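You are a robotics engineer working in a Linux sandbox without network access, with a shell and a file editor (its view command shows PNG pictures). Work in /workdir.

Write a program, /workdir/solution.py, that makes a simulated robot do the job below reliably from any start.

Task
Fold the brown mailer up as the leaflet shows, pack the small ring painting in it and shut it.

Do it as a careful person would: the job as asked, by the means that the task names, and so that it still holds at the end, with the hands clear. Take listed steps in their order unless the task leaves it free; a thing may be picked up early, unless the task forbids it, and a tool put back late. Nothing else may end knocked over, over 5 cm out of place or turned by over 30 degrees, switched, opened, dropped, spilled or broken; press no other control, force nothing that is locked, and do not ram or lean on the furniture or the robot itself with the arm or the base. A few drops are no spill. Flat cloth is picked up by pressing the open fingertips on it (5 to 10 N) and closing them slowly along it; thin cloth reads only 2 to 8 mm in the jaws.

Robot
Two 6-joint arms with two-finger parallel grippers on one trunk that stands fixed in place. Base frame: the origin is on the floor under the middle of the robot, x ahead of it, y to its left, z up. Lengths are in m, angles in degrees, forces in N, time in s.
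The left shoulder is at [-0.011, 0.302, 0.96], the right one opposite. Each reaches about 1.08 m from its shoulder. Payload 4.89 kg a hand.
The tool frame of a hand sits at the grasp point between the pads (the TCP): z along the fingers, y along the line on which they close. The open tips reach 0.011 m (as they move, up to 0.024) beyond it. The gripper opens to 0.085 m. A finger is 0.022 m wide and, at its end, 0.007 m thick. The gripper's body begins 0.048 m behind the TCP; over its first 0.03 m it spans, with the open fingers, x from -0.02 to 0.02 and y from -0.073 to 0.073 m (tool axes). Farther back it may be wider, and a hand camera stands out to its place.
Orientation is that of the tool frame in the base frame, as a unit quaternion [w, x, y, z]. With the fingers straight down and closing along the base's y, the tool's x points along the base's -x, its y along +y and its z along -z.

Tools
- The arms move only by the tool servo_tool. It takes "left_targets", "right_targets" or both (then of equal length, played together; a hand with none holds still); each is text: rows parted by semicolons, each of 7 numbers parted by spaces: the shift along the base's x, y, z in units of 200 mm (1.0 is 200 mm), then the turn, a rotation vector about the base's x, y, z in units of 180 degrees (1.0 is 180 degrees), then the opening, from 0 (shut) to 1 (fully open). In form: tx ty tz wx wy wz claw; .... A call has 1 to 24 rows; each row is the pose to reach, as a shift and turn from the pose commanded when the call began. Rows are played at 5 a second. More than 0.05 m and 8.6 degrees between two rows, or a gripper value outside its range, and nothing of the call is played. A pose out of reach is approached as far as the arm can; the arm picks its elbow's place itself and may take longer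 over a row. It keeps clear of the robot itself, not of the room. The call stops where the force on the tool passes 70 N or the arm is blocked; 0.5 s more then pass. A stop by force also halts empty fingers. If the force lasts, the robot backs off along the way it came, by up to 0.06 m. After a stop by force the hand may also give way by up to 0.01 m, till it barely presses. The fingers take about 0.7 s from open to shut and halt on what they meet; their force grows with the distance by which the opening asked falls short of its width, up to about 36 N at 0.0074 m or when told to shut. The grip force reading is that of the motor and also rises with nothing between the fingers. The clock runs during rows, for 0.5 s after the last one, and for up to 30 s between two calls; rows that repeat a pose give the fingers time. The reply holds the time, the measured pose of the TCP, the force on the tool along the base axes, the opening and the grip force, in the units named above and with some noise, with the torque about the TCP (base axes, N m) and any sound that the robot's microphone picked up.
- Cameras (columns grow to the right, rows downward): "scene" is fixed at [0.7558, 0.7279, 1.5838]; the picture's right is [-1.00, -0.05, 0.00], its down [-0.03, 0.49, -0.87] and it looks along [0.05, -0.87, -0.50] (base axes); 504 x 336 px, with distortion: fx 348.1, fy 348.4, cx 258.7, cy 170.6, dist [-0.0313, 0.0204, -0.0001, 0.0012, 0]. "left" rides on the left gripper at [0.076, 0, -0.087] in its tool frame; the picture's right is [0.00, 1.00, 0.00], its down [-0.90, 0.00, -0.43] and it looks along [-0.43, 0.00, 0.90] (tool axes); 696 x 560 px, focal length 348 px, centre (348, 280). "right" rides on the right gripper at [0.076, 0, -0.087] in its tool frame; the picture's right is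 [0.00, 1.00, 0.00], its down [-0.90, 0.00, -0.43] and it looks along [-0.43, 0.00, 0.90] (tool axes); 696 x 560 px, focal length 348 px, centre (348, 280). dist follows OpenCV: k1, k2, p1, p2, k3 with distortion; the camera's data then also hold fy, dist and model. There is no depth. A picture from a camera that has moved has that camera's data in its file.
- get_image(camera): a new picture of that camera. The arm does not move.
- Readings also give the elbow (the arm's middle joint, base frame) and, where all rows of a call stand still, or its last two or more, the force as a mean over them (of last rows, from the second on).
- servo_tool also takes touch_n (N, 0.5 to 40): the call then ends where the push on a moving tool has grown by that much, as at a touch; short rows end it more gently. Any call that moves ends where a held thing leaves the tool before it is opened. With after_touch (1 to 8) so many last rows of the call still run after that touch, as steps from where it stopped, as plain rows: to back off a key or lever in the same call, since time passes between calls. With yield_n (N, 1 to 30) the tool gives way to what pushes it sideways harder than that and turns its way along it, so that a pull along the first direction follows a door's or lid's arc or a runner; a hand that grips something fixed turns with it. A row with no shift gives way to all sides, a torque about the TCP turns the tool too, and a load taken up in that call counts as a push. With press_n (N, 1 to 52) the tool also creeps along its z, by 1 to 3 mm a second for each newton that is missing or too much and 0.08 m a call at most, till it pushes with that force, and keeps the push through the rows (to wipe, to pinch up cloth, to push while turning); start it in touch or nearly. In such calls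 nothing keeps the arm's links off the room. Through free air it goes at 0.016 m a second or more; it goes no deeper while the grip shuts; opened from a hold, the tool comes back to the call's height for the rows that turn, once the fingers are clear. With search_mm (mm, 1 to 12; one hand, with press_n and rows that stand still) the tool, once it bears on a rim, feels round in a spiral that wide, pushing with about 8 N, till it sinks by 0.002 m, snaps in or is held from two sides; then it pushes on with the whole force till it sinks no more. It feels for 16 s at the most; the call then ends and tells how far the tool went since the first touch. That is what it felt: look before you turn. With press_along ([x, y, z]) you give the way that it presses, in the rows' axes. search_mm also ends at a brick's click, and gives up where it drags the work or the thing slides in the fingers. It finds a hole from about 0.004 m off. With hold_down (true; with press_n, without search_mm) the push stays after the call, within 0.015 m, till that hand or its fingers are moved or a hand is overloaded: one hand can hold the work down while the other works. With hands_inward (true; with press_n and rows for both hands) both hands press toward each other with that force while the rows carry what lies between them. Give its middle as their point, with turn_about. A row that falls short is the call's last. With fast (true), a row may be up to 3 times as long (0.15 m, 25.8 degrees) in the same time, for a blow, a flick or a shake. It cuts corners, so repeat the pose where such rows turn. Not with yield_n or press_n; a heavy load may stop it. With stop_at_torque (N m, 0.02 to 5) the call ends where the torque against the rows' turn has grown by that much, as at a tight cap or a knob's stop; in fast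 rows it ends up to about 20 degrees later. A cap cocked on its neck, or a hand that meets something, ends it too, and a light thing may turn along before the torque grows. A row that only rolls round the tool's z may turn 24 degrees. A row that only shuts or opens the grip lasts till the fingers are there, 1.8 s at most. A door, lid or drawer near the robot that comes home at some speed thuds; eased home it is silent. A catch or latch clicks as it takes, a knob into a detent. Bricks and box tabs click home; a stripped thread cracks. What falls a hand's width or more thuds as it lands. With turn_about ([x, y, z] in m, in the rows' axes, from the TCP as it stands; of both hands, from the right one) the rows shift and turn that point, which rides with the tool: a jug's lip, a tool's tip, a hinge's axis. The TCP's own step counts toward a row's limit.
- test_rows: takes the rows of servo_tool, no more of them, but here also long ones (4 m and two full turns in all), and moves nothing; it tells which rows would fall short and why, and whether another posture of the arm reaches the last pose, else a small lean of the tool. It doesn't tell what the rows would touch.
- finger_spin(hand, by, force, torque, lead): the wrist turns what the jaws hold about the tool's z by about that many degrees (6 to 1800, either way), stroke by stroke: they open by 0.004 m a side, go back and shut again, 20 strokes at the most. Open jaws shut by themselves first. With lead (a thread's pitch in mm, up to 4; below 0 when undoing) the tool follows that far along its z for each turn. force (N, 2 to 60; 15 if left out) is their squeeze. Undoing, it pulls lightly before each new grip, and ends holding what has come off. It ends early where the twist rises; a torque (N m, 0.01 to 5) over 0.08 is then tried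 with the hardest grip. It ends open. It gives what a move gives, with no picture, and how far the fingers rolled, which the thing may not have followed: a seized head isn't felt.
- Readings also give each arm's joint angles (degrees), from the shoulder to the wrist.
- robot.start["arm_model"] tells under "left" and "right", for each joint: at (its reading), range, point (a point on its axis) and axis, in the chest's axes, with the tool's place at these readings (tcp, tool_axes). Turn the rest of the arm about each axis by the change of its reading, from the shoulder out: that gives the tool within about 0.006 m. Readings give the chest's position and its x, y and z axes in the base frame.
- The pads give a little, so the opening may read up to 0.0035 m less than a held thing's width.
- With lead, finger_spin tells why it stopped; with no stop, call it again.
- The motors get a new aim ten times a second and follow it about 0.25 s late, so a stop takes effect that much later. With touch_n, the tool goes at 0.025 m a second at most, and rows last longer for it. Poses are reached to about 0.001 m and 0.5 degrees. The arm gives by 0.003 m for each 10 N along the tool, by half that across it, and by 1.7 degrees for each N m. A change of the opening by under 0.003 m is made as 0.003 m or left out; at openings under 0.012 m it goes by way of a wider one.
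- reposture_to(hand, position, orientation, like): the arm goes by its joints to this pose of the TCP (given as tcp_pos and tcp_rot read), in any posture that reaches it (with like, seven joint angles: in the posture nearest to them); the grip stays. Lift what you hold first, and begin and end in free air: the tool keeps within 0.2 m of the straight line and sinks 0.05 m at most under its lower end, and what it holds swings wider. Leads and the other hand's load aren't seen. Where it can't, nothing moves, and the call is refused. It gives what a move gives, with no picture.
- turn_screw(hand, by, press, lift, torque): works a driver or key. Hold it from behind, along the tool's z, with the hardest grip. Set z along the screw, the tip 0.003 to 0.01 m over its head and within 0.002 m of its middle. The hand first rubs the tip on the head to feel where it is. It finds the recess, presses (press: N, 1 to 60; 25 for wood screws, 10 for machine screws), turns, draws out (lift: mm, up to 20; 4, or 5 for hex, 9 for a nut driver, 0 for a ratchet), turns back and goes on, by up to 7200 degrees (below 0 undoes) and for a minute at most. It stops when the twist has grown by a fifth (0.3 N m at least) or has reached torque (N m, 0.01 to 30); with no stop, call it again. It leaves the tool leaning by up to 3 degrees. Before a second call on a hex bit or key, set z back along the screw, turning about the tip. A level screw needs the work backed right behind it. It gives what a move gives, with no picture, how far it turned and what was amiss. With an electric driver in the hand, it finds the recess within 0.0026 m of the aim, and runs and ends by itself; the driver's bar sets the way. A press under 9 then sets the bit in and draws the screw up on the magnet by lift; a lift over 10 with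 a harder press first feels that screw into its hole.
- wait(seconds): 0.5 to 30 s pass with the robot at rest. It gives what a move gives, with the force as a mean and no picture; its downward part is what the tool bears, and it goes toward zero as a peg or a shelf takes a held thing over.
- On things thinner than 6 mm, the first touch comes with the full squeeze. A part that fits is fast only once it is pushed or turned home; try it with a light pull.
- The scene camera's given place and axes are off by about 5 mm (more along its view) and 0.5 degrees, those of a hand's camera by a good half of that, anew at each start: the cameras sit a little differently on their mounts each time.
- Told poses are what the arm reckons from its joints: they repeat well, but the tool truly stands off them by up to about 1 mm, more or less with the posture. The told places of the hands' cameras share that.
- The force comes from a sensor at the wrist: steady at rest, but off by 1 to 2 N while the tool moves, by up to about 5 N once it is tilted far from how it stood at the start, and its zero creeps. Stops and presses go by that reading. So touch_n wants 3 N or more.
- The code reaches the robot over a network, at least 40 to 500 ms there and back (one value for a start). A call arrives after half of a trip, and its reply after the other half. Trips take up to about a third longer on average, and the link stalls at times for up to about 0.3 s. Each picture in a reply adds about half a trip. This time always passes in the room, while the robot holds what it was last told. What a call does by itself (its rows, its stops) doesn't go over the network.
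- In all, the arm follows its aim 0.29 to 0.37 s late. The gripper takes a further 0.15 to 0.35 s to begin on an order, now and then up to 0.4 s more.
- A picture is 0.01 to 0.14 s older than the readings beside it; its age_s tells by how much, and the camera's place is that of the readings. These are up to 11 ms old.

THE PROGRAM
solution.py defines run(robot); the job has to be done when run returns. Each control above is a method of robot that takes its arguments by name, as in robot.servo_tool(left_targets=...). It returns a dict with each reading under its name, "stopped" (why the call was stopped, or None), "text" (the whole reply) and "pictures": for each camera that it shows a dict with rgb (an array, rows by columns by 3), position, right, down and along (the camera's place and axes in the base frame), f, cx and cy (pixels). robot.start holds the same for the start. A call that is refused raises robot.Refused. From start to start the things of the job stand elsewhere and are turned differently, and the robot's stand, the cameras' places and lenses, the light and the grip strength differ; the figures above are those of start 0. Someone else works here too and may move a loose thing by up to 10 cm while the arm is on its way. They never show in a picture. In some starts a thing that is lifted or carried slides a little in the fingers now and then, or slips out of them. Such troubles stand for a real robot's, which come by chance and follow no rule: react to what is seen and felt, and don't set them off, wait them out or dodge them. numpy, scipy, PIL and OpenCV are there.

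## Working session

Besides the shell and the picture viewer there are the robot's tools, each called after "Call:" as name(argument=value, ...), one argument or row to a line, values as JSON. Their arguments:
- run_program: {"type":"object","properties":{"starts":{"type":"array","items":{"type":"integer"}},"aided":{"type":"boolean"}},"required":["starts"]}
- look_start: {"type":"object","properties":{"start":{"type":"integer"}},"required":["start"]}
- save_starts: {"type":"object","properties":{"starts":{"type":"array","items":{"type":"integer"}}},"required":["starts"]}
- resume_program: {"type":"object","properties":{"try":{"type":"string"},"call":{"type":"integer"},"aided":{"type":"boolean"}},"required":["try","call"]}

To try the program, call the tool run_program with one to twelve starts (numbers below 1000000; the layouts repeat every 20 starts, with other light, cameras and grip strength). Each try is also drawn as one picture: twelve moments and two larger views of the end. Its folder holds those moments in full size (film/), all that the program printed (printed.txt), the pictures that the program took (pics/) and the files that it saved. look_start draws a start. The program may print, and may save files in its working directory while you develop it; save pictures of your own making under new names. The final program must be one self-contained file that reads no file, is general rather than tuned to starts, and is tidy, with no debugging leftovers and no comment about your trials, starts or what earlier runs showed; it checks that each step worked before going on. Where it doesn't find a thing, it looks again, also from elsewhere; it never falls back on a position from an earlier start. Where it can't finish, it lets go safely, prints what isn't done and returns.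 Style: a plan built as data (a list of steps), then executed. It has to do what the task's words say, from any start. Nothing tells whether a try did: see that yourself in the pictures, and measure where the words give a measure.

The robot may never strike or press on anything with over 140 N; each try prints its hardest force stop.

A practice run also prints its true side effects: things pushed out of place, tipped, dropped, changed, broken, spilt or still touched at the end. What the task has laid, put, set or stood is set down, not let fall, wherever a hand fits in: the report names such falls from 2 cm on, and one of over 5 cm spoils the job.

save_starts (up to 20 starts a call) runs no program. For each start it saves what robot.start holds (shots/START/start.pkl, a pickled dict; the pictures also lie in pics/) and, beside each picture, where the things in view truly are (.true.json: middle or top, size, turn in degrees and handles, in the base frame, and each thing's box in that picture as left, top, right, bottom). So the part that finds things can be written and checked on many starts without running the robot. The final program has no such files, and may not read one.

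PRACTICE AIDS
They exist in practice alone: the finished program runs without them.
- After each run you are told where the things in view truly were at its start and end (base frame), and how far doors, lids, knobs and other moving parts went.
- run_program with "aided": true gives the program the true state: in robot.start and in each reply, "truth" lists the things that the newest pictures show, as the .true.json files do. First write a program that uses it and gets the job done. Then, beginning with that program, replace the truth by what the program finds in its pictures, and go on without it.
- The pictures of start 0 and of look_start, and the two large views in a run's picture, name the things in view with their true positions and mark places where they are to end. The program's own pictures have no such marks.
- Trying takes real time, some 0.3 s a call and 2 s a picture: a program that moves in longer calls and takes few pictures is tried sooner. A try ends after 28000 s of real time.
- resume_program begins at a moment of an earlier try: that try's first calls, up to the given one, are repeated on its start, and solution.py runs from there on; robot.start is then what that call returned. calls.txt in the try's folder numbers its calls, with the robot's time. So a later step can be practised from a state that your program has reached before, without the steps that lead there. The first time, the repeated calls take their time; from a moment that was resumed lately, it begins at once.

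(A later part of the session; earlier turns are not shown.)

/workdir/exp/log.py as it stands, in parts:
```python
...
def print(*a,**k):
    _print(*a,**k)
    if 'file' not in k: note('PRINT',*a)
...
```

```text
stand the painting in the box: the left hand was stopped (stopped in row 3 (left hand): the held thing left the tool; the commanded pose is now the measured one)
The mailer is folded, packed and shut.

start 509: the program ran to its end; ended at 789 s after 345 calls; force stops 0; side effects: none; picture: runs/125_start509/film.png
truly, at the start (base frame, m): brown mailer middle [0.745, -0.001, 0.913], turned -56.0 degrees; small ring painting middle [0.812, 0.344, 0.967], turned -177.0 degrees; brown mailer inside top [0.748, 0.001, 0.914], turned -56.0 degrees; brown mailer left inner wall middle [0.646, 0.148, 0.913], turned to 0.0 degrees (shut 90.0, open 0.0); brown mailer left wall top middle [0.662, 0.123, 0.913], turned to -0.0 degrees (shut 90.0, open 0.0); brown mailer left front ear middle [0.608, 0.048, 0.913], turned to -0.0 degrees (shut 90.0, open 0.0); brown mailer left outer wall middle [0.678, 0.098, 0.913], turned to -0.0 degrees (shut 90.0, open 0.0); brown mailer front wall middle [0.672, -0.05, 0.913], turned to -0.0 degrees (shut 90.0, open 0.0); brown mailer left back ear middle [0.752, 0.144, 0.913], turned to -0.0 degrees (shut 90.0, open 0.0); brown mailer right front ear middle [0.738, -0.147, 0.913], turned to -0.0 degrees (shut 90.0, open 0.0); picture holder middle [0.812, 0.344, 0.928], turned -177.0 degrees
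truly, at the end (base frame, m): brown mailer middle [0.624, -0.214, 0.912], turned -60.0 degrees; small ring painting middle [0.632, -0.209, 0.922], turned 120.0 degrees; brown mailer left wall top middle [0.579, -0.135, 0.965], turned to 93.5 degrees (shut 90.0, open 0.0); brown mailer left front ear middle [0.549, -0.153, 0.938], turned to 89.5 degrees (shut 90.0, open 0.0); brown mailer left outer wall middle [0.577, -0.133, 0.939], turned to 89.5 degrees (shut 90.0, open 0.0); brown mailer left lid wing middle [0.582, -0.143, 0.944], turned to 88.8 degrees (shut 90.0, open 0.0); brown mailer left inner wall middle [0.581, -0.139, 0.939], turned to 85.7 degrees (shut 90.0, open 0.0); brown mailer left back ear middle [0.608, -0.119, 0.937], turned to 89.5 degrees (shut 90.0, open 0.0); brown mailer front wall middle [0.57, -0.245, 0.939], turned to 89.2 degrees (shut 90.0, open 0.0); brown mailer tuck flap middle [0.573, -0.243, 0.938], turned to 88.6 degrees (shut 90.0, open 0.0); brown mailer lid middle [0.624, -0.213, 0.963], turned to 90.9 degrees (shut 90.0, open 0.0); brown mailer back wall middle [0.677, -0.183, 0.939], turned to 91.2 degrees (shut 90.0, open 0.0); brown mailer right lid wing middle [0.664, -0.285, 0.944], turned to 88.8 degrees (shut 90.0, open 0.0); brown mailer right wall top middle [0.669, -0.292, 0.965], turned to 92.6 degrees (shut 90.0, open 0.0); brown mailer right front ear middle [0.639, -0.309, 0.938], turned to 89.5 degrees (shut 90.0, open 0.0); brown mailer right inner wall middle [0.667, -0.288, 0.939], turned to 86.7 degrees (shut 90.0, open 0.0)
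truly, parts that move: brown mailer left inner wall turns from 90 (shut) to 0 (open) degrees: 0 at the start, 0 to 109.4 on the way, 85.7 at the end; brown mailer left wall top turns from 90 (shut) to 0 (open) degrees: -0 at the start, -0 to 99.5 on the way, 93.5 at the end; brown mailer left front ear turns from 90 (shut) to 0 (open) degrees: -0 at the start, -9.6 to 142.9 on the way, 89.5 at the end; brown mailer left outer wall turns from 90 (shut) to 0 (open) degrees: -0 at the start, -2 to 90.5 on the way, 89.5 at the end; brown mailer front wall turns from 90 (shut) to 0 (open) degrees: -0 at the start, -0.4 to 140.9 on the way, 89.2 at the end; brown mailer left back ear turns from 90 (shut) to 0 (open) degrees: -0 at the start, -7.8 to 140.4 on the way, 89.5 at the end; brown mailer right front ear turns from 90 (shut) to 0 (open) degrees: -0 at the start, -8.3 to 139.8 on the way, 89.5 at the end; brown mailer right outer wall turns from 90 (shut) to 0 (open) degrees: -0 at the start, -9.3 to 90.5 on the way, 89.5 at the end
fold the front wall up: the left hand's fingers did not find what they were to hold
The mailer is folded, packed and shut.

start 510: the program ran to its end; ended at 706 s after 313 calls; force stops 0; side effects: none; picture: runs/125_start510/film.png
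truly, at the start (base frame, m): brown mailer middle [0.827, -0.442, 0.913], turned 135.0 degrees; small ring painting middle [1.006, -0.042, 0.967], turned -121.0 degrees; brown mailer inside top [0.824, -0.445, 0.914], turned 135.0 degrees; brown mailer right lid wing middle [0.631, -0.496, 0.913], turned to 0.0 degrees (shut 90.0, open 0.0); brown mailer right back ear middle [0.683, -0.421, 0.913], turned to -0.0 degrees (shut 90.0, open 0.0); brown mailer right inner wall middle [0.7, -0.316, 0.913], turned to 0.0 degrees (shut 90.0, open 0.0); brown mailer tuck flap middle [0.646, -0.625, 0.912], turned to 0.0 degrees (shut 90.0, open 0.0); brown mailer lid middle [0.704, -0.566, 0.913], turned to 0.0 degrees (shut 90.0, open 0.0); brown mailer right wall top middle [0.721, -0.337, 0.913], turned to -0.0 degrees (shut 90.0, open 0.0); brown mailer right outer wall middle [0.742, -0.358, 0.913], turned to -0.0 degrees (shut 90.0, open 0.0); brown mailer back wall middle [0.765, -0.505, 0.913], turned to -0.1 degrees (shut 90.0, open 0.0); grey wiping cloth middle [0.483, -0.763, 0.912], its own corners [[0.277, -0.78, 0.912], [0.491, -0.963, 0.912], [0.679, -0.75, 0.912], [0.465, -0.567, 0.912]], 100% lying open; brown mailer right front ear middle [0.806, -0.298, 0.913], turned to -0.0 degrees (shut 90.0, open 0.0); brown mailer left lid wing middle [0.775, -0.639, 0.913], turned to 0.0 degrees (shut 90.0, open 0.0)
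truly, at the end (base frame, m): brown mailer middle [0.624, -0.362, 0.912], turned -60.0 degrees; small ring painting middle [0.634, -0.358, 0.922], turned -61.0 degrees; brown mailer inside top [0.628, -0.36, 0.914], turned -60.0 degrees; brown mailer left wall top middle [0.58, -0.284, 0.965], turned to 92.5 degrees (shut 90.0, open 0.0); brown mailer left outer wall middle [0.578, -0.281, 0.939], turned to 89.5 degrees (shut 90.0, open 0.0); brown mailer left lid wing middle [0.583, -0.291, 0.944], turned to 88.8 degrees (shut 90.0, open 0.0); brown mailer front wall middle [0.571, -0.393, 0.939], turned to 89.0 degrees (shut 90.0, open 0.0); brown mailer lid middle [0.625, -0.362, 0.963], turned to 90.8 degrees (shut 90.0, open 0.0); brown mailer back wall middle [0.677, -0.332, 0.939], turned to 91.4 degrees (shut 90.0, open 0.0); brown mailer right wall top middle [0.669, -0.441, 0.965], turned to 93.8 degrees (shut 90.0, open 0.0); brown mailer right front ear middle [0.639, -0.458, 0.938], turned to 89.5 degrees (shut 90.0, open 0.0); brown mailer right inner wall middle [0.667, -0.437, 0.939], turned to 85.4 degrees (shut 90.0, open 0.0); brown mailer right outer wall middle [0.671, -0.443, 0.939], turned to 89.5 degrees (shut 90.0, open 0.0); brown mailer right back ear middle [0.698, -0.424, 0.937], turned to 89.5 degrees (shut 90.0, open 0.0); side cupboard drawer middle [0.67, -0.513, 0.753], slid to 0.0 (shut 0.0, open 0.4)
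truly, parts that move: brown mailer right lid wing turns from 90 (shut) to 0 (open) degrees: 0 at the start, 0 to 140.2 on the way, 88.8 at the end; brown mailer right back ear turns from 90 (shut) to 0 (open) degrees: -0 at the start, -9.3 to 141.4 on the way, 89.5 at the end; brown mailer right inner wall turns from 90 (shut) to 0 (open) degrees: 0 at the start, -0.7 to 108.7 on the way, 85.4 at the end; brown mailer tuck flap turns from 90 (shut) to 0 (open) degrees: 0 at the start, -0.1 to 127.3 on the way, 88.7 at the end; brown mailer lid turns from 90 (shut) to 0 (open) degrees: 0 at the start, -10.6 to 90.8 on the way, 90.8 at the end; brown mailer right wall top turns from 90 (shut) to 0 (open) degrees: -0 at the start, -1.1 to 99.4 on the way, 93.8 at the end; brown mailer right outer wall turns from 90 (shut) to 0 (open) degrees: -0 at the start, -3.2 to 90.5 on the way, 89.5 at the end; brown mailer back wall turns from 90 (shut) to 0 (open) degrees: -0.1 at the start, -0.1 to 141.7 on the way, 91.4 at the end
The mailer is folded, packed and shut.

start 511: the program ran to its end; ended at 772 s after 319 calls; force stops 0; side effects: none; picture: runs/125_start511/film.png
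truly, at the start (base frame, m): brown mailer middle [0.725, -0.322, 0.913], turned 157.0 degrees; small ring painting middle [1.012, -0.063, 0.967], turned -55.0 degrees; brown mailer inside top [0.724, -0.326, 0.914], turned 157.0 degrees; brown mailer right back ear middle [0.584, -0.356, 0.913], turned to -0.0 degrees (shut 90.0, open 0.0); brown mailer right lid wing middle [0.563, -0.444, 0.913], turned to 0.0 degrees (shut 90.0, open 0.0); brown mailer right inner wall middle [0.56, -0.252, 0.913], turned to 0.0 degrees (shut 90.0, open 0.0); brown mailer right wall top middle [0.587, -0.263, 0.913], turned to -0.0 degrees (shut 90.0, open 0.0); brown mailer right outer wall middle [0.615, -0.275, 0.913], turned to -0.0 degrees (shut 90.0, open 0.0); brown mailer lid middle [0.657, -0.482, 0.913], turned to 0.0 degrees (shut 90.0, open 0.0); brown mailer back wall middle [0.691, -0.403, 0.913], turned to -0.1 degrees (shut 90.0, open 0.0); brown mailer tuck flap middle [0.625, -0.559, 0.912], turned to 0.0 degrees (shut 90.0, open 0.0); brown mailer right front ear middle [0.652, -0.196, 0.913], turned to -0.0 degrees (shut 90.0, open 0.0); brown mailer front wall middle [0.76, -0.241, 0.913], turned to -0.0 degrees (shut 90.0, open 0.0); brown mailer left lid wing middle [0.75, -0.524, 0.913], turned to 0.0 degrees (shut 90.0, open 0.0); brown mailer left back ear middle [0.799, -0.447, 0.913], turned to -0.0 degrees (shut 90.0, open 0.0)
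truly, at the end (base frame, m): brown mailer left wall top middle [0.583, -0.209, 0.965], turned to 92.4 degrees (shut 90.0, open 0.0); brown mailer left outer wall middle [0.582, -0.206, 0.939], turned to 89.5 degrees (shut 90.0, open 0.0); brown mailer left lid wing middle [0.584, -0.217, 0.944], turned to 88.8 degrees (shut 90.0, open 0.0); brown mailer lid middle [0.607, -0.296, 0.963], turned to 90.8 degrees (shut 90.0, open 0.0); brown mailer front wall middle [0.547, -0.312, 0.939], turned to 89.1 degrees (shut 90.0, open 0.0); brown mailer back wall middle [0.666, -0.28, 0.939], turned to 91.4 degrees (shut 90.0, open 0.0); brown mailer right wall top middle [0.631, -0.383, 0.966], turned to 88.9 degrees (shut 90.0, open 0.0); brown mailer right inner wall middle [0.63, -0.379, 0.94], turned to 90.3 degrees (shut 90.0, open 0.0); brown mailer right outer wall middle [0.632, -0.386, 0.939], turned to 89.5 degrees (shut 90.0, open 0.0); picture holder middle [1.012, -0.063, 0.928], turned -55.0 degrees
truly, parts that move: brown mailer right back ear turns from 90 (shut) to 0 (open) degrees: -0 at the start, -7.2 to 140.4 on the way, 89.5 at the end; brown mailer right lid wing turns from 90 (shut) to 0 (open) degrees: 0 at the start, 0 to 143.6 on the way, 88.8 at the end; brown mailer right inner wall turns from 90 (shut) to 0 (open) degrees: 0 at the start, -0.6 to 108.3 on the way, 90.3 at the end; brown mailer right wall top turns from 90 (shut) to 0 (open) degrees: -0 at the start, -0.9 to 99.4 on the way, 88.9 at the end; brown mailer right outer wall turns from 90 (shut) to 0 (open) degrees: -0 at the start, -3.1 to 90.4 on the way, 89.5 at the end; brown mailer lid turns from 90 (shut) to 0 (open) degrees: 0 at the start, -11.7 to 90.8 on the way, 90.8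 at the end; brown mailer back wall turns from 90 (shut) to 0 (open) degrees: -0.1 at the start, -0.1 to 141.2 on the way, 91.4 at the end; brown mailer tuck flap turns from 90 (shut) to 0 (open) degrees: 0 at the start, -0.5 to 124.8 on the way, 88.7 at the end
The mailer is folded, packed and shut.
```

```bash
cd /workdir && md5sum solution.py && cat src/[1-9]*.py | md5sum && for k in 500 501 502 503 504 505 506 507 508 509 510 511; do echo "$k: $(ls runs/125_start$k/pics/*.png | wc -l) pics; clicks $(grep -c -i click runs/125_start$k/calls.txt); thuds $(grep -c -i thud runs/125_start$k/calls.txt); leant $(grep -c -i leant runs/125_start$k/calls.txt)"; done; ls runs/125_start500/pics | tail -8; tail -5 runs/125_start508/calls.txt | cut -c1-200
```

```text
43787a7452242ada026b6356ca73c125  solution.py
43787a7452242ada026b6356ca73c125  -
500: 51 pics; clicks 0; thuds 0; leant 0
501: 53 pics; clicks 0; thuds 0; leant 0
502: 53 pics; clicks 0; thuds 0; leant 0
503: 53 pics; clicks 0; thuds 0; leant 0
504: 55 pics; clicks 0; thuds 0; leant 0
505: 55 pics; clicks 0; thuds 0; leant 0
506: 53 pics; clicks 0; thuds 0; leant 0
507: 53 pics; clicks 0; thuds 0; leant 0
508: 54 pics; clicks 0; thuds 0; leant 0
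509: 57 pics; clicks 0; thuds 0; leant 0
510: 49 pics; clicks 0; thuds 0; leant 0
511: 51 pics; clicks 0; thuds 0; leant 0
338_right.json
338_right.png
341_right.json
341_right.png
360_right.json
360_right.png
362_right.json
362_right.png
330 901.1 s servo_tool
331 903.3 s servo_tool
332 903.8 s get_image
333 908.7 s servo_tool
334 909.2 s get_image
```

View /workdir/runs/125_start508/film.png

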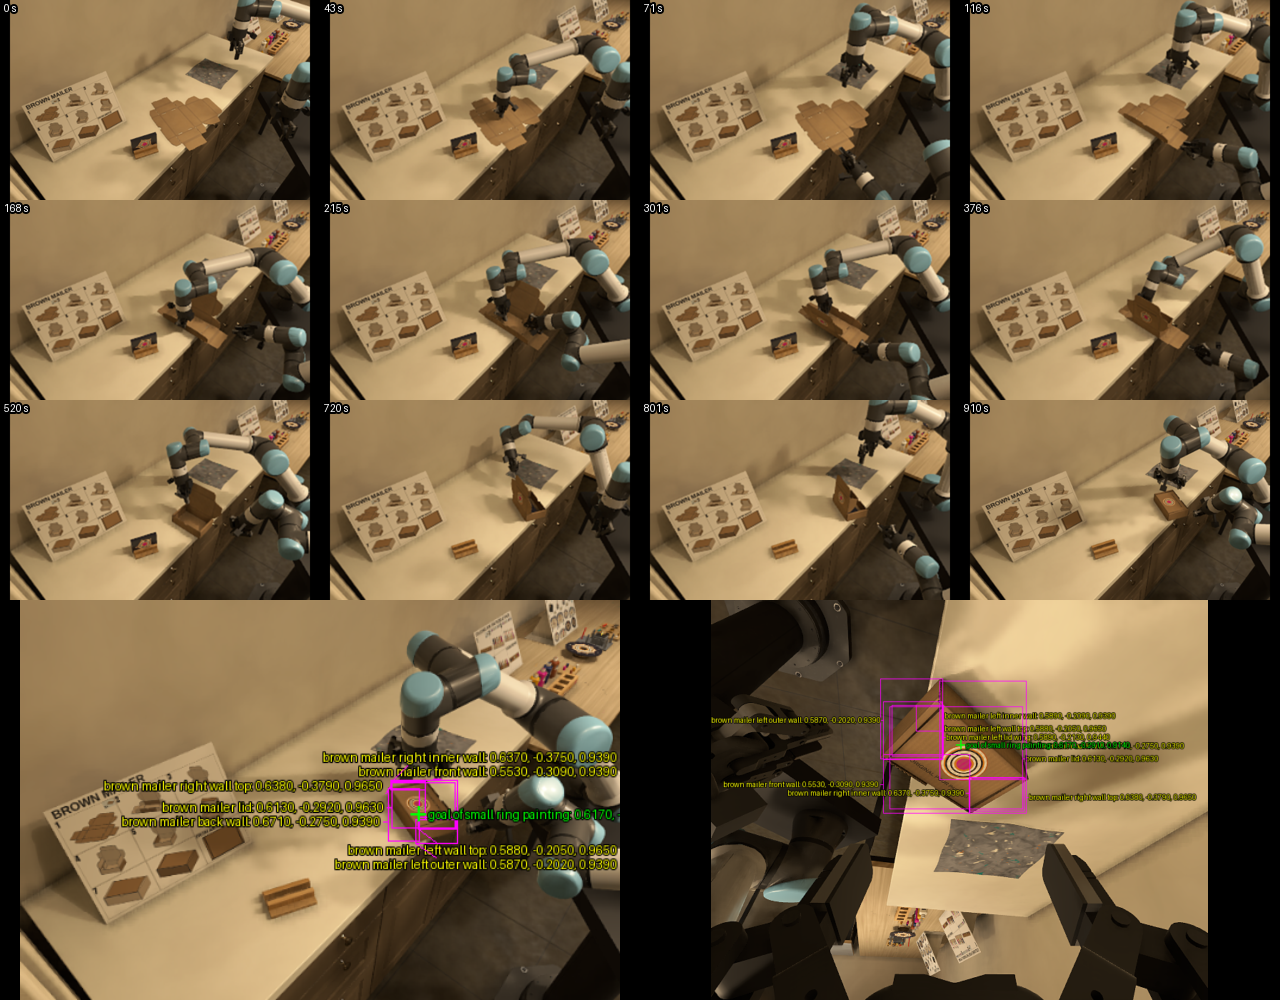

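```bash
cd /workdir && ls runs/125_start500/pics/*_right.png | tail -22 | xargs -n1 basename | tr '\n' ' '; cat > endsheet.py <<'EOF'
import cv2,glob,sys,numpy as np
run=sys.argv[1]; ims=[]
for d in sorted(glob.glob(f'runs/{run}_start*')):
    p=sorted(glob.glob(d+'/pics/*_right.png'),key=lambda f:int(f.split('/')[-1].split('_')[0]))
    for f in (p[-13],p[-1]):
        a=cv2.imread(f)[20:380,150:550]; a=np.clip(a*min(2.5,210/np.percentile(a,95)),0,255).astype(np.uint8)
        a=cv2.resize(a,(240,216),interpolation=cv2.INTER_AREA); cv2.putText(a,d.split('start')[1],(3,16),0,0.55,(0,255,0),2); ims.append(a)
while len(ims)%6: ims.append(ims[0]*0)
cv2.imwrite('v/end_%s.png'%run,np.vstack([np.hstack(ims[i:i+6]) for i in range(0,len(ims),6)]))
EOF
python3 endsheet.py 125
```

```text
203_right.png 228_right.png 231_right.png 238_right.png 240_right.png 242_right.png 246_right.png 259_right.png 261_right.png 277_right.png 279_right.png 287_right.png 290_right.png 301_right.png 305_right.png 317_right.png 321_right.png 325_right.png 338_right.png 341_right.png 360_right.png 362_right.png 
```

View /workdir/v/end_125.png

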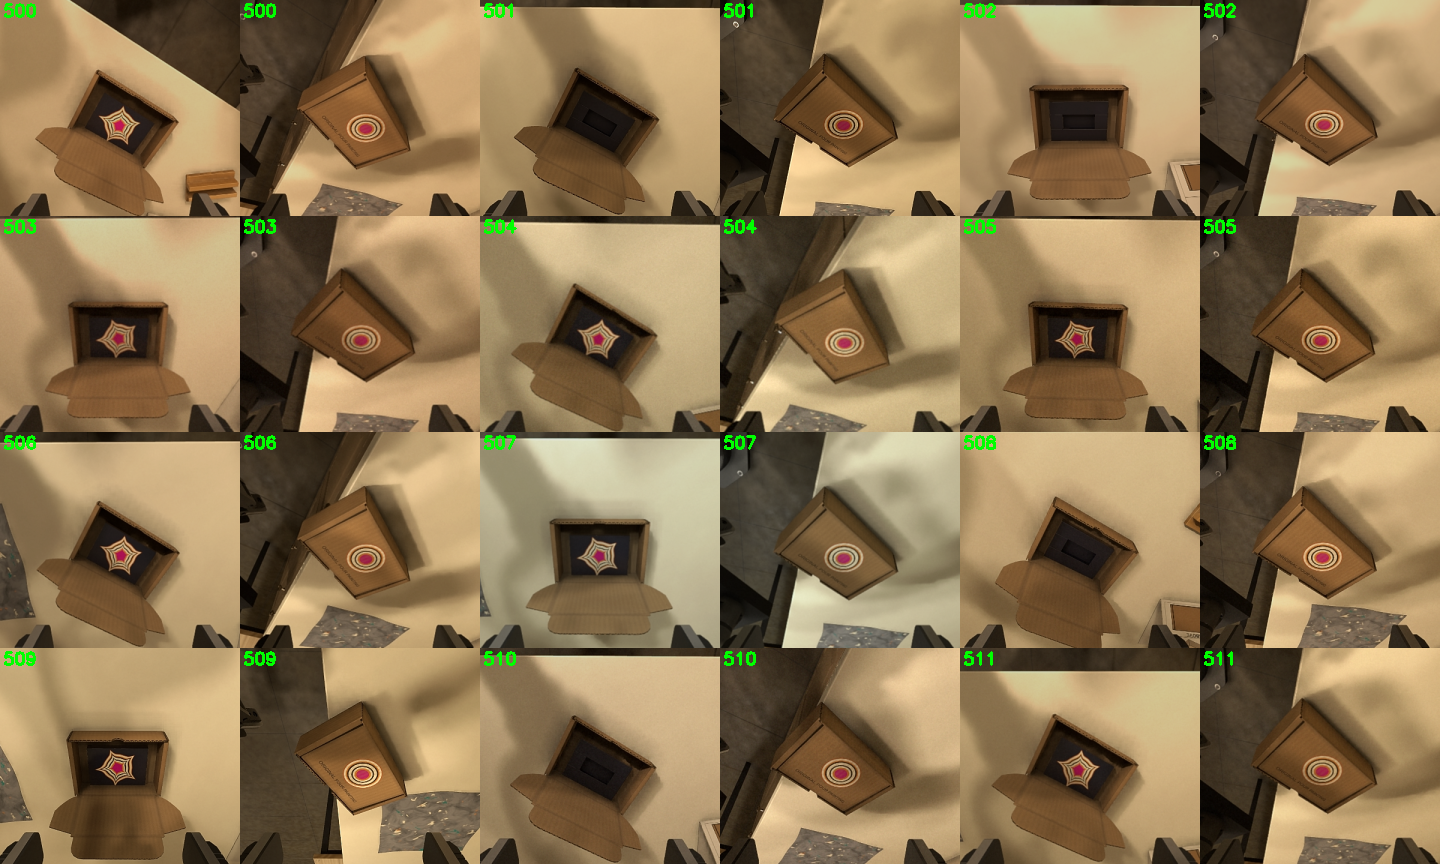

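```bash
cd /workdir && ls v | grep -i leaf; ls runs/125_start507/film | head -20; python3 - <<'EOF'
import cv2,glob
f=sorted(glob.glob('runs/125_start507/film/*'))[0]; a=cv2.imread(f); print(f,a.shape)
EOF
ls -d runs/00[2-6]*; ls runs/002*/pics | head -20
```

```text
leaf.png
00_0s.png
01_33s.png
02_69s.png
03_92s.png
04_119s.png
05_155s.png
06_225s.png
07_290s.png
08_366s.png
09_456s.png
10_654s.png
11_762s.png
runs/125_start507/film/00_0s.png (400, 640, 3)
runs/002_start0
runs/003_start9
runs/004_start9
runs/005_start9
runs/006_start9ls: cannot access 'runs/002*/pics': No such file or directory
```

View /workdir/v/leaf.png

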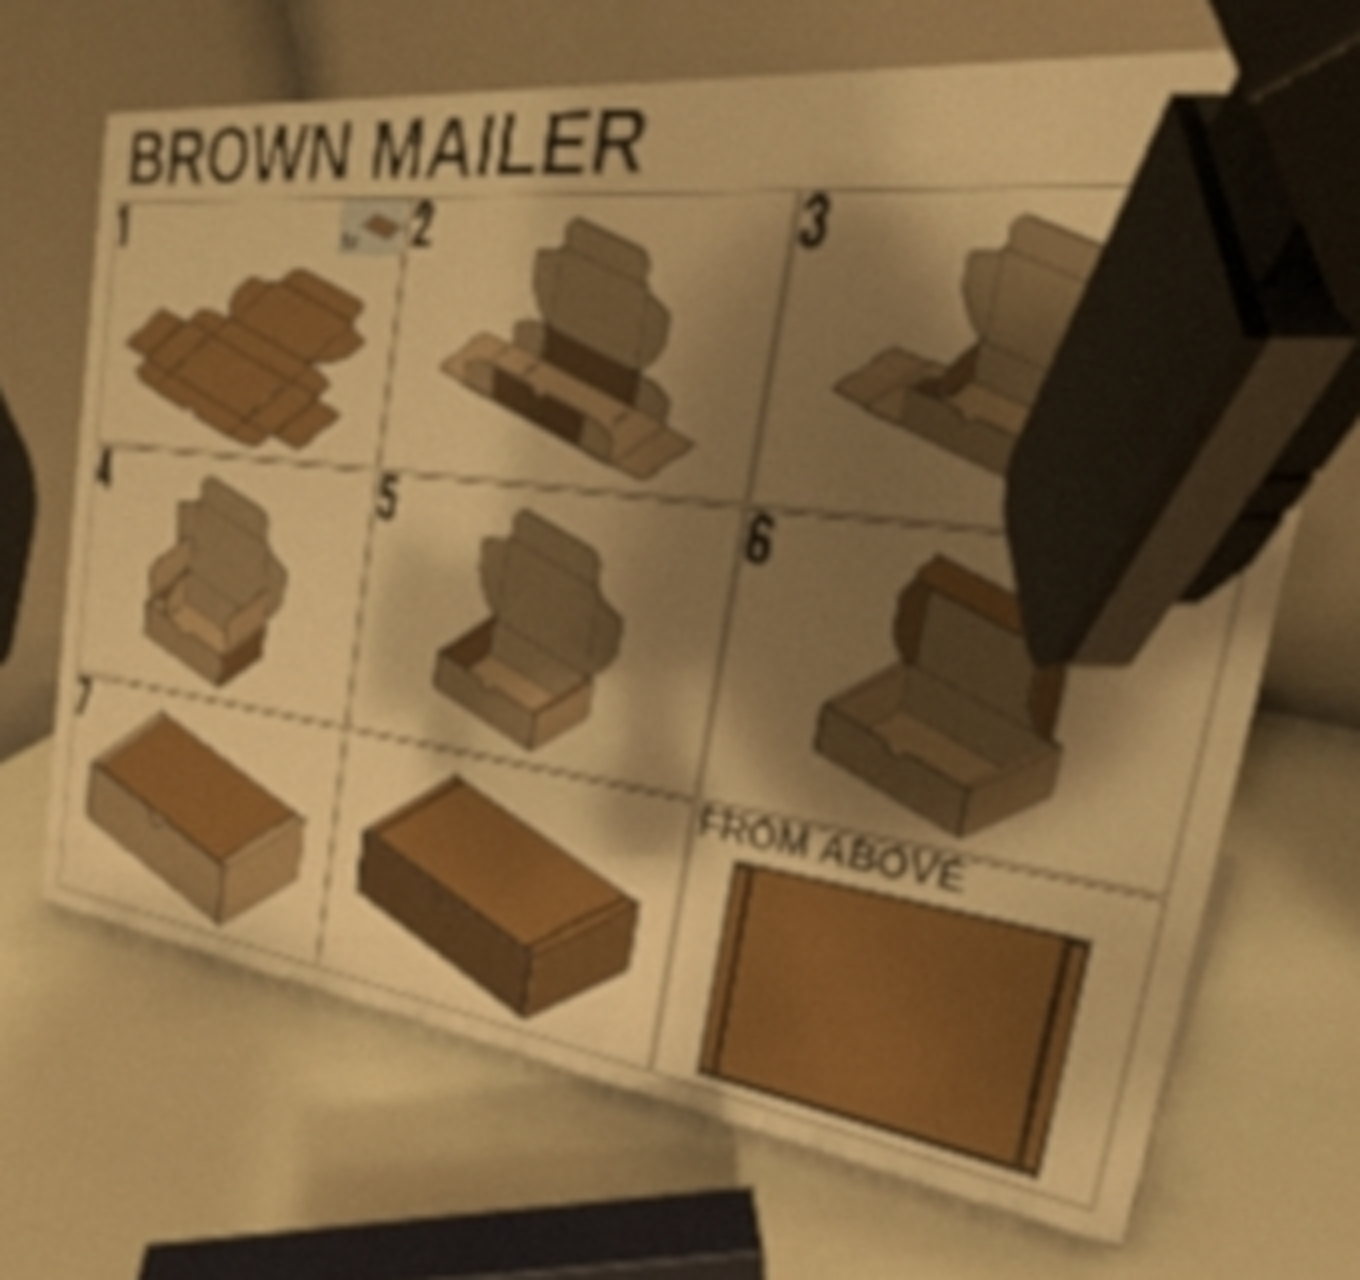

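Call:
run_program(
  starts=[512,513,514,515,516,517,518,519,520,529,533,536],
)

```text
start 512: the program ran to its end; ended at 820 s after 350 calls; force stops 0; side effects: none; picture: runs/126_start512/film.png
truly, at the start (base frame, m): brown mailer middle [0.741, -0.333, 0.913], turned -137.0 degrees; small ring painting middle [0.89, -0.108, 0.967], turned 119.0 degrees; brown mailer inside top [0.744, -0.336, 0.914], turned -137.0 degrees; brown mailer right inner wall middle [0.61, -0.456, 0.913], turned to 0.0 degrees (shut 90.0, open 0.0); brown mailer right front ear middle [0.596, -0.35, 0.913], turned to -0.0 degrees (shut 90.0, open 0.0); brown mailer right wall top middle [0.632, -0.436, 0.913], turned to -0.0 degrees (shut 90.0, open 0.0); brown mailer right outer wall middle [0.654, -0.415, 0.913], turned to -0.0 degrees (shut 90.0, open 0.0); brown mailer right back ear middle [0.715, -0.477, 0.913], turned to -0.0 degrees (shut 90.0, open 0.0); brown mailer front wall middle [0.681, -0.269, 0.913], turned to -0.0 degrees (shut 90.0, open 0.0); brown mailer back wall middle [0.801, -0.398, 0.913], turned to -0.1 degrees (shut 90.0, open 0.0); brown mailer right lid wing middle [0.787, -0.531, 0.913], turned to 0.0 degrees (shut 90.0, open 0.0); brown mailer left front ear middle [0.768, -0.19, 0.913], turned to -0.0 degrees (shut 90.0, open 0.0); brown mailer lid middle [0.86, -0.461, 0.913], turned to 0.0 degrees (shut 90.0, open 0.0); brown mailer left outer wall middle [0.829, -0.251, 0.913], turned to -0.0 degrees (shut 90.0, open 0.0); grey wiping cloth middle [0.447, -0.728, 0.912], its own corners [[0.241, -0.744, 0.912], [0.455, -0.927, 0.912], [0.643, -0.715, 0.912], [0.429, -0.532, 0.912]], 100% lying open; side cupboard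 drawer middle [0.635, -0.478, 0.753], slid to 0.0 (shut 0.0, open 0.4)
truly, at the end (base frame, m): brown mailer middle [0.561, -0.351, 0.912], turned -74.0 degrees; small ring painting middle [0.571, -0.349, 0.922], turned 106.0 degrees; brown mailer inside top [0.565, -0.349, 0.914], turned -74.0 degrees; brown mailer left wall top middle [0.536, -0.264, 0.965], turned to 93.7 degrees (shut 90.0, open 0.0); brown mailer left front ear middle [0.502, -0.274, 0.938], turned to 89.5 degrees (shut 90.0, open 0.0); brown mailer left outer wall middle [0.535, -0.261, 0.939], turned to 89.5 degrees (shut 90.0, open 0.0); brown mailer left lid wing middle [0.537, -0.271, 0.944], turned to 87.9 degrees (shut 90.0, open 0.0); brown mailer left inner wall middle [0.537, -0.267, 0.939], turned to 86.3 degrees (shut 90.0, open 0.0); brown mailer left back ear middle [0.568, -0.255, 0.937], turned to 89.6 degrees (shut 90.0, open 0.0); brown mailer front wall middle [0.501, -0.368, 0.939], turned to 89.1 degrees (shut 90.0, open 0.0); brown mailer lid middle [0.561, -0.35, 0.963], turned to 90.8 degrees (shut 90.0, open 0.0); brown mailer back wall middle [0.619, -0.334, 0.939], turned to 91.4 degrees (shut 90.0, open 0.0); brown mailer right lid wing middle [0.583, -0.43, 0.944], turned to 88.8 degrees (shut 90.0, open 0.0); brown mailer right wall top middle [0.586, -0.437, 0.965], turned to 93.2 degrees (shut 90.0, open 0.0); brown mailer right front ear middle [0.553, -0.447, 0.938], turned to 89.5 degrees (shut 90.0, open 0.0); brown mailer right inner wall middle [0.585, -0.433, 0.939], turned to 86.0 degrees (shut 90.0, open 0.0)
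truly, parts that move: brown mailer right inner wall turns from 90 (shut) to 0 (open) degrees: 0 at the start, -0.6 to 108 on the way, 86 at the end; brown mailer right front ear turns from 90 (shut) to 0 (open) degrees: -0 at the start, -7.4 to 139.9 on the way, 89.5 at the end; brown mailer right wall top turns from 90 (shut) to 0 (open) degrees: -0 at the start, -0.9 to 99.5 on the way, 93.2 at the end; brown mailer right outer wall turns from 90 (shut) to 0 (open) degrees: -0 at the start, -3.7 to 90.5 on the way, 89.5 at the end; brown mailer right back ear turns from 90 (shut) to 0 (open) degrees: -0 at the start, -12 to 141.2 on the way, 89.6 at the end; brown mailer front wall turns from 90 (shut) to 0 (open) degrees: -0 at the start, -0 to 141.5 on the way, 89.1 at the end; brown mailer back wall turns from 90 (shut) to 0 (open) degrees: -0.1 at the start, -0.4 to 143 on the way, 91.4 at the end; brown mailer right lid wing turns from 90 (shut) to 0 (open) degrees: 0 at the start, 0 to 140.3 on the way, 88.8 at the end
roll the first side wall over and lock it: the inner wall did not go down into the box
The mailer is folded, packed and shut.

start 513: the program ran to its end; ended at 712 s after 318 calls; force stops 0; side effects: none; picture: runs/126_start513/film.png
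truly, at the start (base frame, m): brown mailer middle [0.849, -0.273, 0.913], turned 97.0 degrees; small ring painting middle [1.049, -0.051, 0.967], turned 98.0 degrees; brown mailer inside top [0.845, -0.273, 0.914], turned 97.0 degrees; brown mailer tuck flap middle [0.594, -0.306, 0.912], turned to 0.0 degrees (shut 90.0, open 0.0); brown mailer left lid wing middle [0.687, -0.396, 0.913], turned to 0.0 degrees (shut 90.0, open 0.0); brown mailer lid middle [0.676, -0.296, 0.913], turned to 0.0 degrees (shut 90.0, open 0.0); brown mailer right lid wing middle [0.661, -0.195, 0.913], turned to 0.0 degrees (shut 90.0, open 0.0); grey wiping cloth middle [0.518, -0.657, 0.912], its own corners [[0.312, -0.673, 0.912], [0.526, -0.857, 0.912], [0.714, -0.644, 0.912], [0.5, -0.461, 0.912]], 100% lying open; brown mailer left back ear middle [0.778, -0.4, 0.913], turned to -0.0 degrees (shut 90.0, open 0.0); brown mailer back wall middle [0.761, -0.284, 0.913], turned to -0.1 degrees (shut 90.0, open 0.0); brown mailer right back ear middle [0.748, -0.168, 0.913], turned to -0.0 degrees (shut 90.0, open 0.0)
truly, at the end (base frame, m): brown mailer middle [0.618, -0.288, 0.912], turned -73.0 degrees; brown mailer inside top [0.622, -0.287, 0.914], turned -73.0 degrees; brown mailer left wall top middle [0.592, -0.202, 0.966], turned to 90.3 degrees (shut 90.0, open 0.0); brown mailer left outer wall middle [0.591, -0.199, 0.939], turned to 89.5 degrees (shut 90.0, open 0.0); brown mailer left inner wall middle [0.593, -0.206, 0.939], turned to 88.9 degrees (shut 90.0, open 0.0); brown mailer left lid wing middle [0.593, -0.21, 0.944], turned to 88.8 degrees (shut 90.0, open 0.0); brown mailer left back ear middle [0.624, -0.192, 0.937], turned to 89.5 degrees (shut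 90.0, open 0.0); brown mailer front wall middle [0.559, -0.306, 0.939], turned to 89.1 degrees (shut 90.0, open 0.0); brown mailer lid middle [0.618, -0.288, 0.963], turned to 90.8 degrees (shut 90.0, open 0.0); brown mailer tuck flap middle [0.562, -0.305, 0.938], turned to 88.7 degrees (shut 90.0, open 0.0); brown mailer back wall middle [0.676, -0.271, 0.939], turned to 91.4 degrees (shut 90.0, open 0.0); brown mailer right lid wing middle [0.641, -0.367, 0.944], turned to 88.8 degrees (shut 90.0, open 0.0); brown mailer right wall top middle [0.644, -0.375, 0.965], turned to 91.7 degrees (shut 90.0, open 0.0); brown mailer right front ear middle [0.611, -0.385, 0.938], turned to 89.5 degrees (shut 90.0, open 0.0); brown mailer right inner wall middle [0.643, -0.371, 0.939], turned to 87.5 degrees (shut 90.0, open 0.0); brown mailer right outer wall middle [0.645, -0.378, 0.939], turned to 89.5 degrees (shut 90.0, open 0.0)
truly, parts that move: brown mailer tuck flap turns from 90 (shut) to 0 (open) degrees: 0 at the start, -0.7 to 124.4 on the way, 88.7 at the end; brown mailer left lid wing turns from 90 (shut) to 0 (open) degrees: 0 at the start, -0.3 to 144.2 on the way, 88.8 at the end; brown mailer lid turns from 90 (shut) to 0 (open) degrees: 0 at the start, -11.4 to 90.8 on the way, 90.8 at the end; brown mailer right lid wing turns from 90 (shut) to 0 (open) degrees: 0 at the start, 0 to 143 on the way, 88.8 at the end; brown mailer left back ear turns from 90 (shut) to 0 (open) degrees: -0 at the start, -12 to 139.1 on the way, 89.5 at the end; brown mailer back wall turns from 90 (shut) to 0 (open) degrees: -0.1 at the start, -0.1 to 141.7 on the way, 91.4 at the end; brown mailer right back ear turns from 90 (shut) to 0 (open) degrees: -0 at the start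, -8.4 to 143.1 on the way, 89.6 at the end; brown mailer left outer wall turns from 90 (shut) to 0 (open) degrees: -0 at the start, -2.1 to 90.5 on the way, 89.5 at the end
The mailer is folded, packed and shut.

start 514: the program ran to its end; ended at 762 s after 275 calls; force stops 0; side effects: none; picture: runs/126_start514/film.png
truly, at the start (base frame, m): brown mailer middle [0.695, -0.321, 0.912], turned -137.0 degrees; small ring painting middle [0.951, -0.121, 0.967], turned 147.0 degrees; brown mailer inside top [0.698, -0.323, 0.914], turned -137.0 degrees; brown mailer right inner wall middle [0.563, -0.442, 0.912], turned to 0.0 degrees (shut 90.0, open 0.0); brown mailer right wall top middle [0.585, -0.422, 0.912], turned to 0.0 degrees (shut 90.0, open 0.0); brown mailer right outer wall middle [0.607, -0.402, 0.912], turned to 0.0 degrees (shut 90.0, open 0.0); brown mailer right front ear middle [0.551, -0.336, 0.912], turned to -0.0 degrees (shut 90.0, open 0.0); brown mailer right back ear middle [0.668, -0.464, 0.912], turned to 0.0 degrees (shut 90.0, open 0.0); brown mailer front wall middle [0.636, -0.256, 0.912], turned to 0.0 degrees (shut 90.0, open 0.0); brown mailer left front ear middle [0.723, -0.177, 0.912], turned to -0.0 degrees (shut 90.0, open 0.0); brown mailer right lid wing middle [0.74, -0.519, 0.912], turned to 0.0 degrees (shut 90.0, open 0.0); brown mailer back wall middle [0.755, -0.386, 0.912], turned to -0.0 degrees (shut 90.0, open 0.0); grey wiping cloth middle [0.412, -0.763, 0.912], its own corners [[0.206, -0.78, 0.912], [0.42, -0.963, 0.912], [0.608, -0.75, 0.912], [0.394, -0.567, 0.912]], 100% lying open
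truly, at the end (base frame, m): brown mailer middle [0.684, -0.229, 0.912], turned -47.0 degrees; small ring painting middle [0.951, -0.121, 0.967], turned 147.0 degrees; brown mailer inside top [0.687, -0.226, 0.914], turned -47.0 degrees; brown mailer left inner wall middle [0.605, -0.146, 0.969], turned to 71.8 degrees (shut 90.0, open 0.0); brown mailer right front ear middle [0.72, -0.324, 0.941], turned to 80.3 degrees (shut 90.0, open 0.0); brown mailer left front ear middle [0.592, -0.188, 0.941], turned to 83.1 degrees (shut 90.0, open 0.0); brown mailer left lid wing middle [0.672, -0.101, 1.026], turned to 0.1 degrees (shut 90.0, open 0.0); brown mailer left back ear middle [0.646, -0.132, 0.942], turned to 76.7 degrees (shut 90.0, open 0.0); brown mailer left outer wall middle [0.606, -0.147, 0.93], turned to 41.0 degrees (shut 90.0, open 0.0); brown mailer right back ear middle [0.776, -0.27, 0.942], turned to 83.8 degrees (shut 90.0, open 0.0); brown mailer right outer wall middle [0.766, -0.316, 0.913], turned to 0.0 degrees (shut 90.0, open 0.0); brown mailer front wall middle [0.636, -0.274, 0.938], turned to 81.7 degrees (shut 90.0, open 0.0); brown mailer right wall top middle [0.787, -0.338, 0.913], turned to 0.9 degrees (shut 90.0, open 0.0); brown mailer lid middle [0.742, -0.174, 1.024], turned to -0.4 degrees (shut 90.0, open 0.0); brown mailer right lid wing middle [0.811, -0.248, 1.026], turned to 0.6 degrees (shut 90.0, open 0.0); brown mailer right inner wall middle [0.807, -0.359, 0.913], turned to 0.6 degrees (shut 90.0, open 0.0)
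truly, parts that move: brown mailer right inner wall turns from 90 (shut) to 0 (open) degrees: 0 at the start, -1.3 to 0.6 on the way, 0.6 at the end; brown mailer right wall top turns from 90 (shut) to 0 (open) degrees: 0 at the start, -1.7 to 1.1 on the way, 0.9 at the end; brown mailer right outer wall turns from 90 (shut) to 0 (open) degrees: 0 at the start, -4.8 to 1 on the way, 0 at the end; brown mailer right front ear turns from 90 (shut) to 0 (open) degrees: -0 at the start, -4.9 to 138.9 on the way, 80.3 at the end; brown mailer right back ear turns from 90 (shut) to 0 (open) degrees: 0 at the start, -12.2 to 143.6 on the way, 83.8 at the end; brown mailer front wall turns from 90 (shut) to 0 (open) degrees: 0 at the start, 0 to 139.9 on the way, 81.7 at the end; brown mailer left front ear turns from 90 (shut) to 0 (open) degrees: -0 at the start, -7.7 to 143.1 on the way, 83.1 at the end; brown mailer right lid wing turns from 90 (shut) to 0 (open) degrees: 0 at the start, 0 to 0.7 on the way, 0.6 at the end
roll the first side wall over and lock it: the inner wall did not go down into the box
roll the first side wall over and lock it: the left hand met something on its way
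roll the first side wall over and lock it: the inner wall did not go down into the box
roll the first side wall over and lock it: the inner wall did not go down into the box
roll the first side wall over and lock it: the inner wall did not go down into the box
Not done: roll the first side wall over and lock it; roll the other side wall over and lock it; stand the painting in the box; lay the painting flat; fold one wing of the lid in; fold the other wing in; fold the flap; shut the lid

start 515: the program ran to its end; ended at 696 s after 318 calls; force stops 0; side effects: none; picture: runs/126_start515/film.png
truly, at the start (base frame, m): brown mailer middle [0.702, -0.347, 0.913], turned 145.0 degrees; small ring painting middle [0.953, -0.108, 0.967], turned 22.0 degrees; brown mailer inside top [0.699, -0.35, 0.914], turned 145.0 degrees; brown mailer right lid wing middle [0.517, -0.432, 0.913], turned to -0.0 degrees (shut 90.0, open 0.0); brown mailer tuck flap middle [0.554, -0.557, 0.913], turned to 0.0 degrees (shut 90.0, open 0.0); brown mailer right back ear middle [0.556, -0.35, 0.913], turned to -0.0 degrees (shut 90.0, open 0.0); brown mailer lid middle [0.601, -0.489, 0.913], turned to 0.0 degrees (shut 90.0, open 0.0); brown mailer back wall middle [0.651, -0.419, 0.913], turned to -0.1 degrees (shut 90.0, open 0.0); brown mailer right inner wall middle [0.555, -0.243, 0.913], turned to 0.0 degrees (shut 90.0, open 0.0); brown mailer right wall top middle [0.579, -0.26, 0.913], turned to -0.0 degrees (shut 90.0, open 0.0); brown mailer right outer wall middle [0.604, -0.277, 0.913], turned to -0.1 degrees (shut 90.0, open 0.0); brown mailer left lid wing middle [0.683, -0.549, 0.913], turned to -0.0 degrees (shut 90.0, open 0.0);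 brown mailer right front ear middle [0.656, -0.208, 0.913], turned to -0.0 degrees (shut 90.0, open 0.0); grey wiping cloth middle [0.412, -0.763, 0.912], its own corners [[0.206, -0.78, 0.912], [0.42, -0.963, 0.912], [0.608, -0.75, 0.912], [0.394, -0.567, 0.912]], 100% lying open; brown mailer left back ear middle [0.747, -0.485, 0.913], turned to -0.0 degrees (shut 90.0, open 0.0)
truly, at the end (base frame, m): brown mailer middle [0.583, -0.323, 0.912], turned -74.0 degrees; small ring painting middle [0.594, -0.32, 0.922], turned 105.0 degrees; brown mailer inside top [0.587, -0.322, 0.914], turned -74.0 degrees; brown mailer left wall top middle [0.558, -0.237, 0.965], turned to 92.6 degrees (shut 90.0, open 0.0); brown mailer left front ear middle [0.525, -0.246, 0.938], turned to 89.5 degrees (shut 90.0, open 0.0); brown mailer left outer wall middle [0.557, -0.233, 0.939], turned to 89.5 degrees (shut 90.0, open 0.0); brown mailer left inner wall middle [0.559, -0.24, 0.939], turned to 86.6 degrees (shut 90.0, open 0.0); brown mailer left lid wing middle [0.56, -0.244, 0.944], turned to 88.8 degrees (shut 90.0, open 0.0); brown mailer front wall middle [0.524, -0.34, 0.939], turned to 89.1 degrees (shut 90.0, open 0.0); brown mailer lid middle [0.583, -0.323, 0.963], turned to 90.8 degrees (shut 90.0, open 0.0); brown mailer back wall middle [0.642, -0.306, 0.939], turned to 91.4 degrees (shut 90.0, open 0.0); brown mailer right wall top middle [0.608, -0.41, 0.965], turned to 93.6 degrees (shut 90.0, open 0.0); brown mailer right front ear middle [0.575, -0.42, 0.938], turned to 89.5 degrees (shut 90.0, open 0.0); brown mailer right inner wall middle [0.607, -0.406, 0.939], turned to 85.6 degrees (shut 90.0, open 0.0); brown mailer right outer wall middle [0.609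, -0.413, 0.939], turned to 89.5 degrees (shut 90.0, open 0.0); brown mailer right back ear middle [0.641, -0.401, 0.937], turned to 89.5 degrees (shut 90.0, open 0.0)
truly, parts that move: brown mailer right lid wing turns from 90 (shut) to 0 (open) degrees: -0 at the start, -0 to 141.3 on the way, 88.8 at the end; brown mailer tuck flap turns from 90 (shut) to 0 (open) degrees: 0 at the start, -0.5 to 124.8 on the way, 88.7 at the end; brown mailer right back ear turns from 90 (shut) to 0 (open) degrees: -0 at the start, -6.9 to 140.4 on the way, 89.5 at the end; brown mailer lid turns from 90 (shut) to 0 (open) degrees: 0 at the start, -10.7 to 90.8 on the way, 90.8 at the end; brown mailer back wall turns from 90 (shut) to 0 (open) degrees: -0.1 at the start, -0.1 to 141 on the way, 91.4 at the end; brown mailer right inner wall turns from 90 (shut) to 0 (open) degrees: 0 at the start, -0.7 to 106.4 on the way, 85.6 at the end; brown mailer right wall top turns from 90 (shut) to 0 (open) degrees: -0 at the start, -1 to 99.5 on the way, 93.6 at the end; brown mailer right outer wall turns from 90 (shut) to 0 (open) degrees: -0.1 at the start, -3.4 to 90.5 on the way, 89.5 at the end
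The mailer is folded, packed and shut.

start 516: the program ran to its end; ended at 749 s after 328 calls; force stops 0; side effects: none; picture: runs/126_start516/film.png
truly, at the start (base frame, m): brown mailer middle [0.725, -0.369, 0.912], turned -135.0 degrees; small ring painting middle [0.969, -0.001, 0.967], turned 99.0 degrees; brown mailer inside top [0.728, -0.372, 0.914], turned -135.0 degrees; brown mailer right inner wall middle [0.598, -0.496, 0.912], turned to 0.0 degrees (shut 90.0, open 0.0); brown mailer right wall top middle [0.619, -0.475, 0.912], turned to 0.0 degrees (shut 90.0, open 0.0); brown mailer right front ear middle [0.581, -0.39, 0.912], turned to -0.0 degrees (shut 90.0, open 0.0); brown mailer right outer wall middle [0.64, -0.454, 0.912], turned to 0.0 degrees (shut 90.0, open 0.0); brown mailer right back ear middle [0.703, -0.513, 0.912], turned to 0.0 degrees (shut 90.0, open 0.0); brown mailer front wall middle [0.663, -0.307, 0.912], turned to 0.0 degrees (shut 90.0, open 0.0); brown mailer right lid wing middle [0.778, -0.566, 0.912], turned to 0.0 degrees (shut 90.0, open 0.0); brown mailer back wall middle [0.787, -0.432, 0.912], turned to -0.0 degrees (shut 90.0, open 0.0); grey wiping cloth middle [0.412, -0.763, 0.912], its own corners [[0.206, -0.78, 0.912], [0.42, -0.963, 0.912], [0.608, -0.75, 0.912], [0.394, -0.567, 0.912]], 100% lying open; side cupboard drawer middle [0.6, -0.513, 0.753], slid to 0.0 (shut 0.0, open 0.4); brown mailer lid middle [0.848, -0.493, 0.912], turned to -0.0 degrees (shut 90.0, open 0.0); brown mailer left front ear middle [0.747, -0.225, 0.912], turned to -0.0 degrees (shut 90.0, open 0.0); brown mailer left outer wall middle [0.81, -0.285, 0.912], turned to 0.0 degrees (shut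 90.0, open 0.0)
truly, at the end (base frame, m): brown mailer middle [0.612, -0.293, 0.912], turned -75.0 degrees; small ring painting middle [0.621, -0.291, 0.922], turned -75.0 degrees; brown mailer inside top [0.615, -0.291, 0.914], turned -75.0 degrees; brown mailer left wall top middle [0.588, -0.206, 0.965], turned to 90.8 degrees (shut 90.0, open 0.0); brown mailer left outer wall middle [0.587, -0.202, 0.939], turned to 89.5 degrees (shut 90.0, open 0.0); brown mailer left inner wall middle [0.589, -0.209, 0.939], turned to 88.5 degrees (shut 90.0, open 0.0); brown mailer left lid wing middle [0.589, -0.213, 0.944], turned to 88.8 degrees (shut 90.0, open 0.0); brown mailer lid middle [0.612, -0.292, 0.963], turned to 90.8 degrees (shut 90.0, open 0.0); brown mailer front wall middle [0.552, -0.309, 0.939], turned to 89.0 degrees (shut 90.0, open 0.0); brown mailer back wall middle [0.67, -0.276, 0.939], turned to 91.4 degrees (shut 90.0, open 0.0); brown mailer right wall top middle [0.636, -0.379, 0.965], turned to 93.1 degrees (shut 90.0, open 0.0); brown mailer right front ear middle [0.602, -0.389, 0.938], turned to 89.5 degrees (shut 90.0, open 0.0); brown mailer right inner wall middle [0.635, -0.376, 0.939], turned to 86.2 degrees (shut 90.0, open 0.0); brown mailer right outer wall middle [0.636, -0.383, 0.939], turned to 89.5 degrees (shut 90.0, open 0.0); brown mailer right back ear middle [0.668, -0.37, 0.937], turned to 89.5 degrees (shut 90.0, open 0.0); picture holder middle [0.969, -0.001, 0.928], turned 99.0 degrees
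truly, parts that move: brown mailer right inner wall turns from 90 (shut) to 0 (open) degrees: 0 at the start, -0.8 to 107.6 on the way, 86.2 at the end; brown mailer right wall top turns from 90 (shut) to 0 (open) degrees: 0 at the start, -1.2 to 99.4 on the way, 93.1 at the end; brown mailer right front ear turns from 90 (shut) to 0 (open) degrees: -0 at the start, -8.4 to 139.9 on the way, 89.5 at the end; brown mailer right outer wall turns from 90 (shut) to 0 (open) degrees: 0 at the start, -4.1 to 90.5 on the way, 89.5 at the end; brown mailer right back ear turns from 90 (shut) to 0 (open) degrees: 0 at the start, -10.2 to 141.7 on the way, 89.5 at the end; brown mailer front wall turns from 90 (shut) to 0 (open) degrees: 0 at the start, -0.1 to 141.3 on the way, 89 at the end; brown mailer right lid wing turns from 90 (shut) to 0 (open) degrees: 0 at the start, 0 to 139.5 on the way, 88.8 at the end; brown mailer back wall turns from 90 (shut) to 0 (open) degrees: -0 at the start, -0.5 to 141.9 on the way, 91.4 at the end
The mailer is folded, packed and shut.

start 517: the program ran to its end; ended at 697 s after 301 calls; force stops 0; side effects: none; picture: runs/126_start517/film.png
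truly, at the start (base frame, m): brown mailer middle [0.75, -0.197, 0.913], turned -142.0 degrees; small ring painting middle [0.999, 0.02, 0.967], turned 37.0 degrees; brown mailer inside top [0.753, -0.2, 0.914], turned -142.0 degrees; brown mailer right inner wall middle [0.61, -0.308, 0.913], turned to 0.0 degrees (shut 90.0, open 0.0); brown mailer right wall top middle [0.633, -0.29, 0.913], turned to -0.0 degrees (shut 90.0, open 0.0); brown mailer right outer wall middle [0.656, -0.271, 0.913], turned to -0.0 degrees (shut 90.0, open 0.0); brown mailer right front ear middle [0.605, -0.202, 0.913], turned to -0.0 degrees (shut 90.0, open 0.0); brown mailer right back ear middle [0.712, -0.338, 0.913], turned to -0.0 degrees (shut 90.0, open 0.0); brown mailer right lid wing middle [0.78, -0.398, 0.913], turned to 0.0 degrees (shut 90.0, open 0.0); brown mailer front wall middle [0.696, -0.128, 0.913], turned to -0.0 degrees (shut 90.0, open 0.0); brown mailer back wall middle [0.805, -0.266, 0.913], turned to -0.1 degrees (shut 90.0, open 0.0); brown mailer lid middle [0.859, -0.334, 0.913], turned to 0.0 degrees (shut 90.0, open 0.0); brown mailer left front ear middle [0.788, -0.056, 0.913], turned to -0.0 degrees (shut 90.0, open 0.0)
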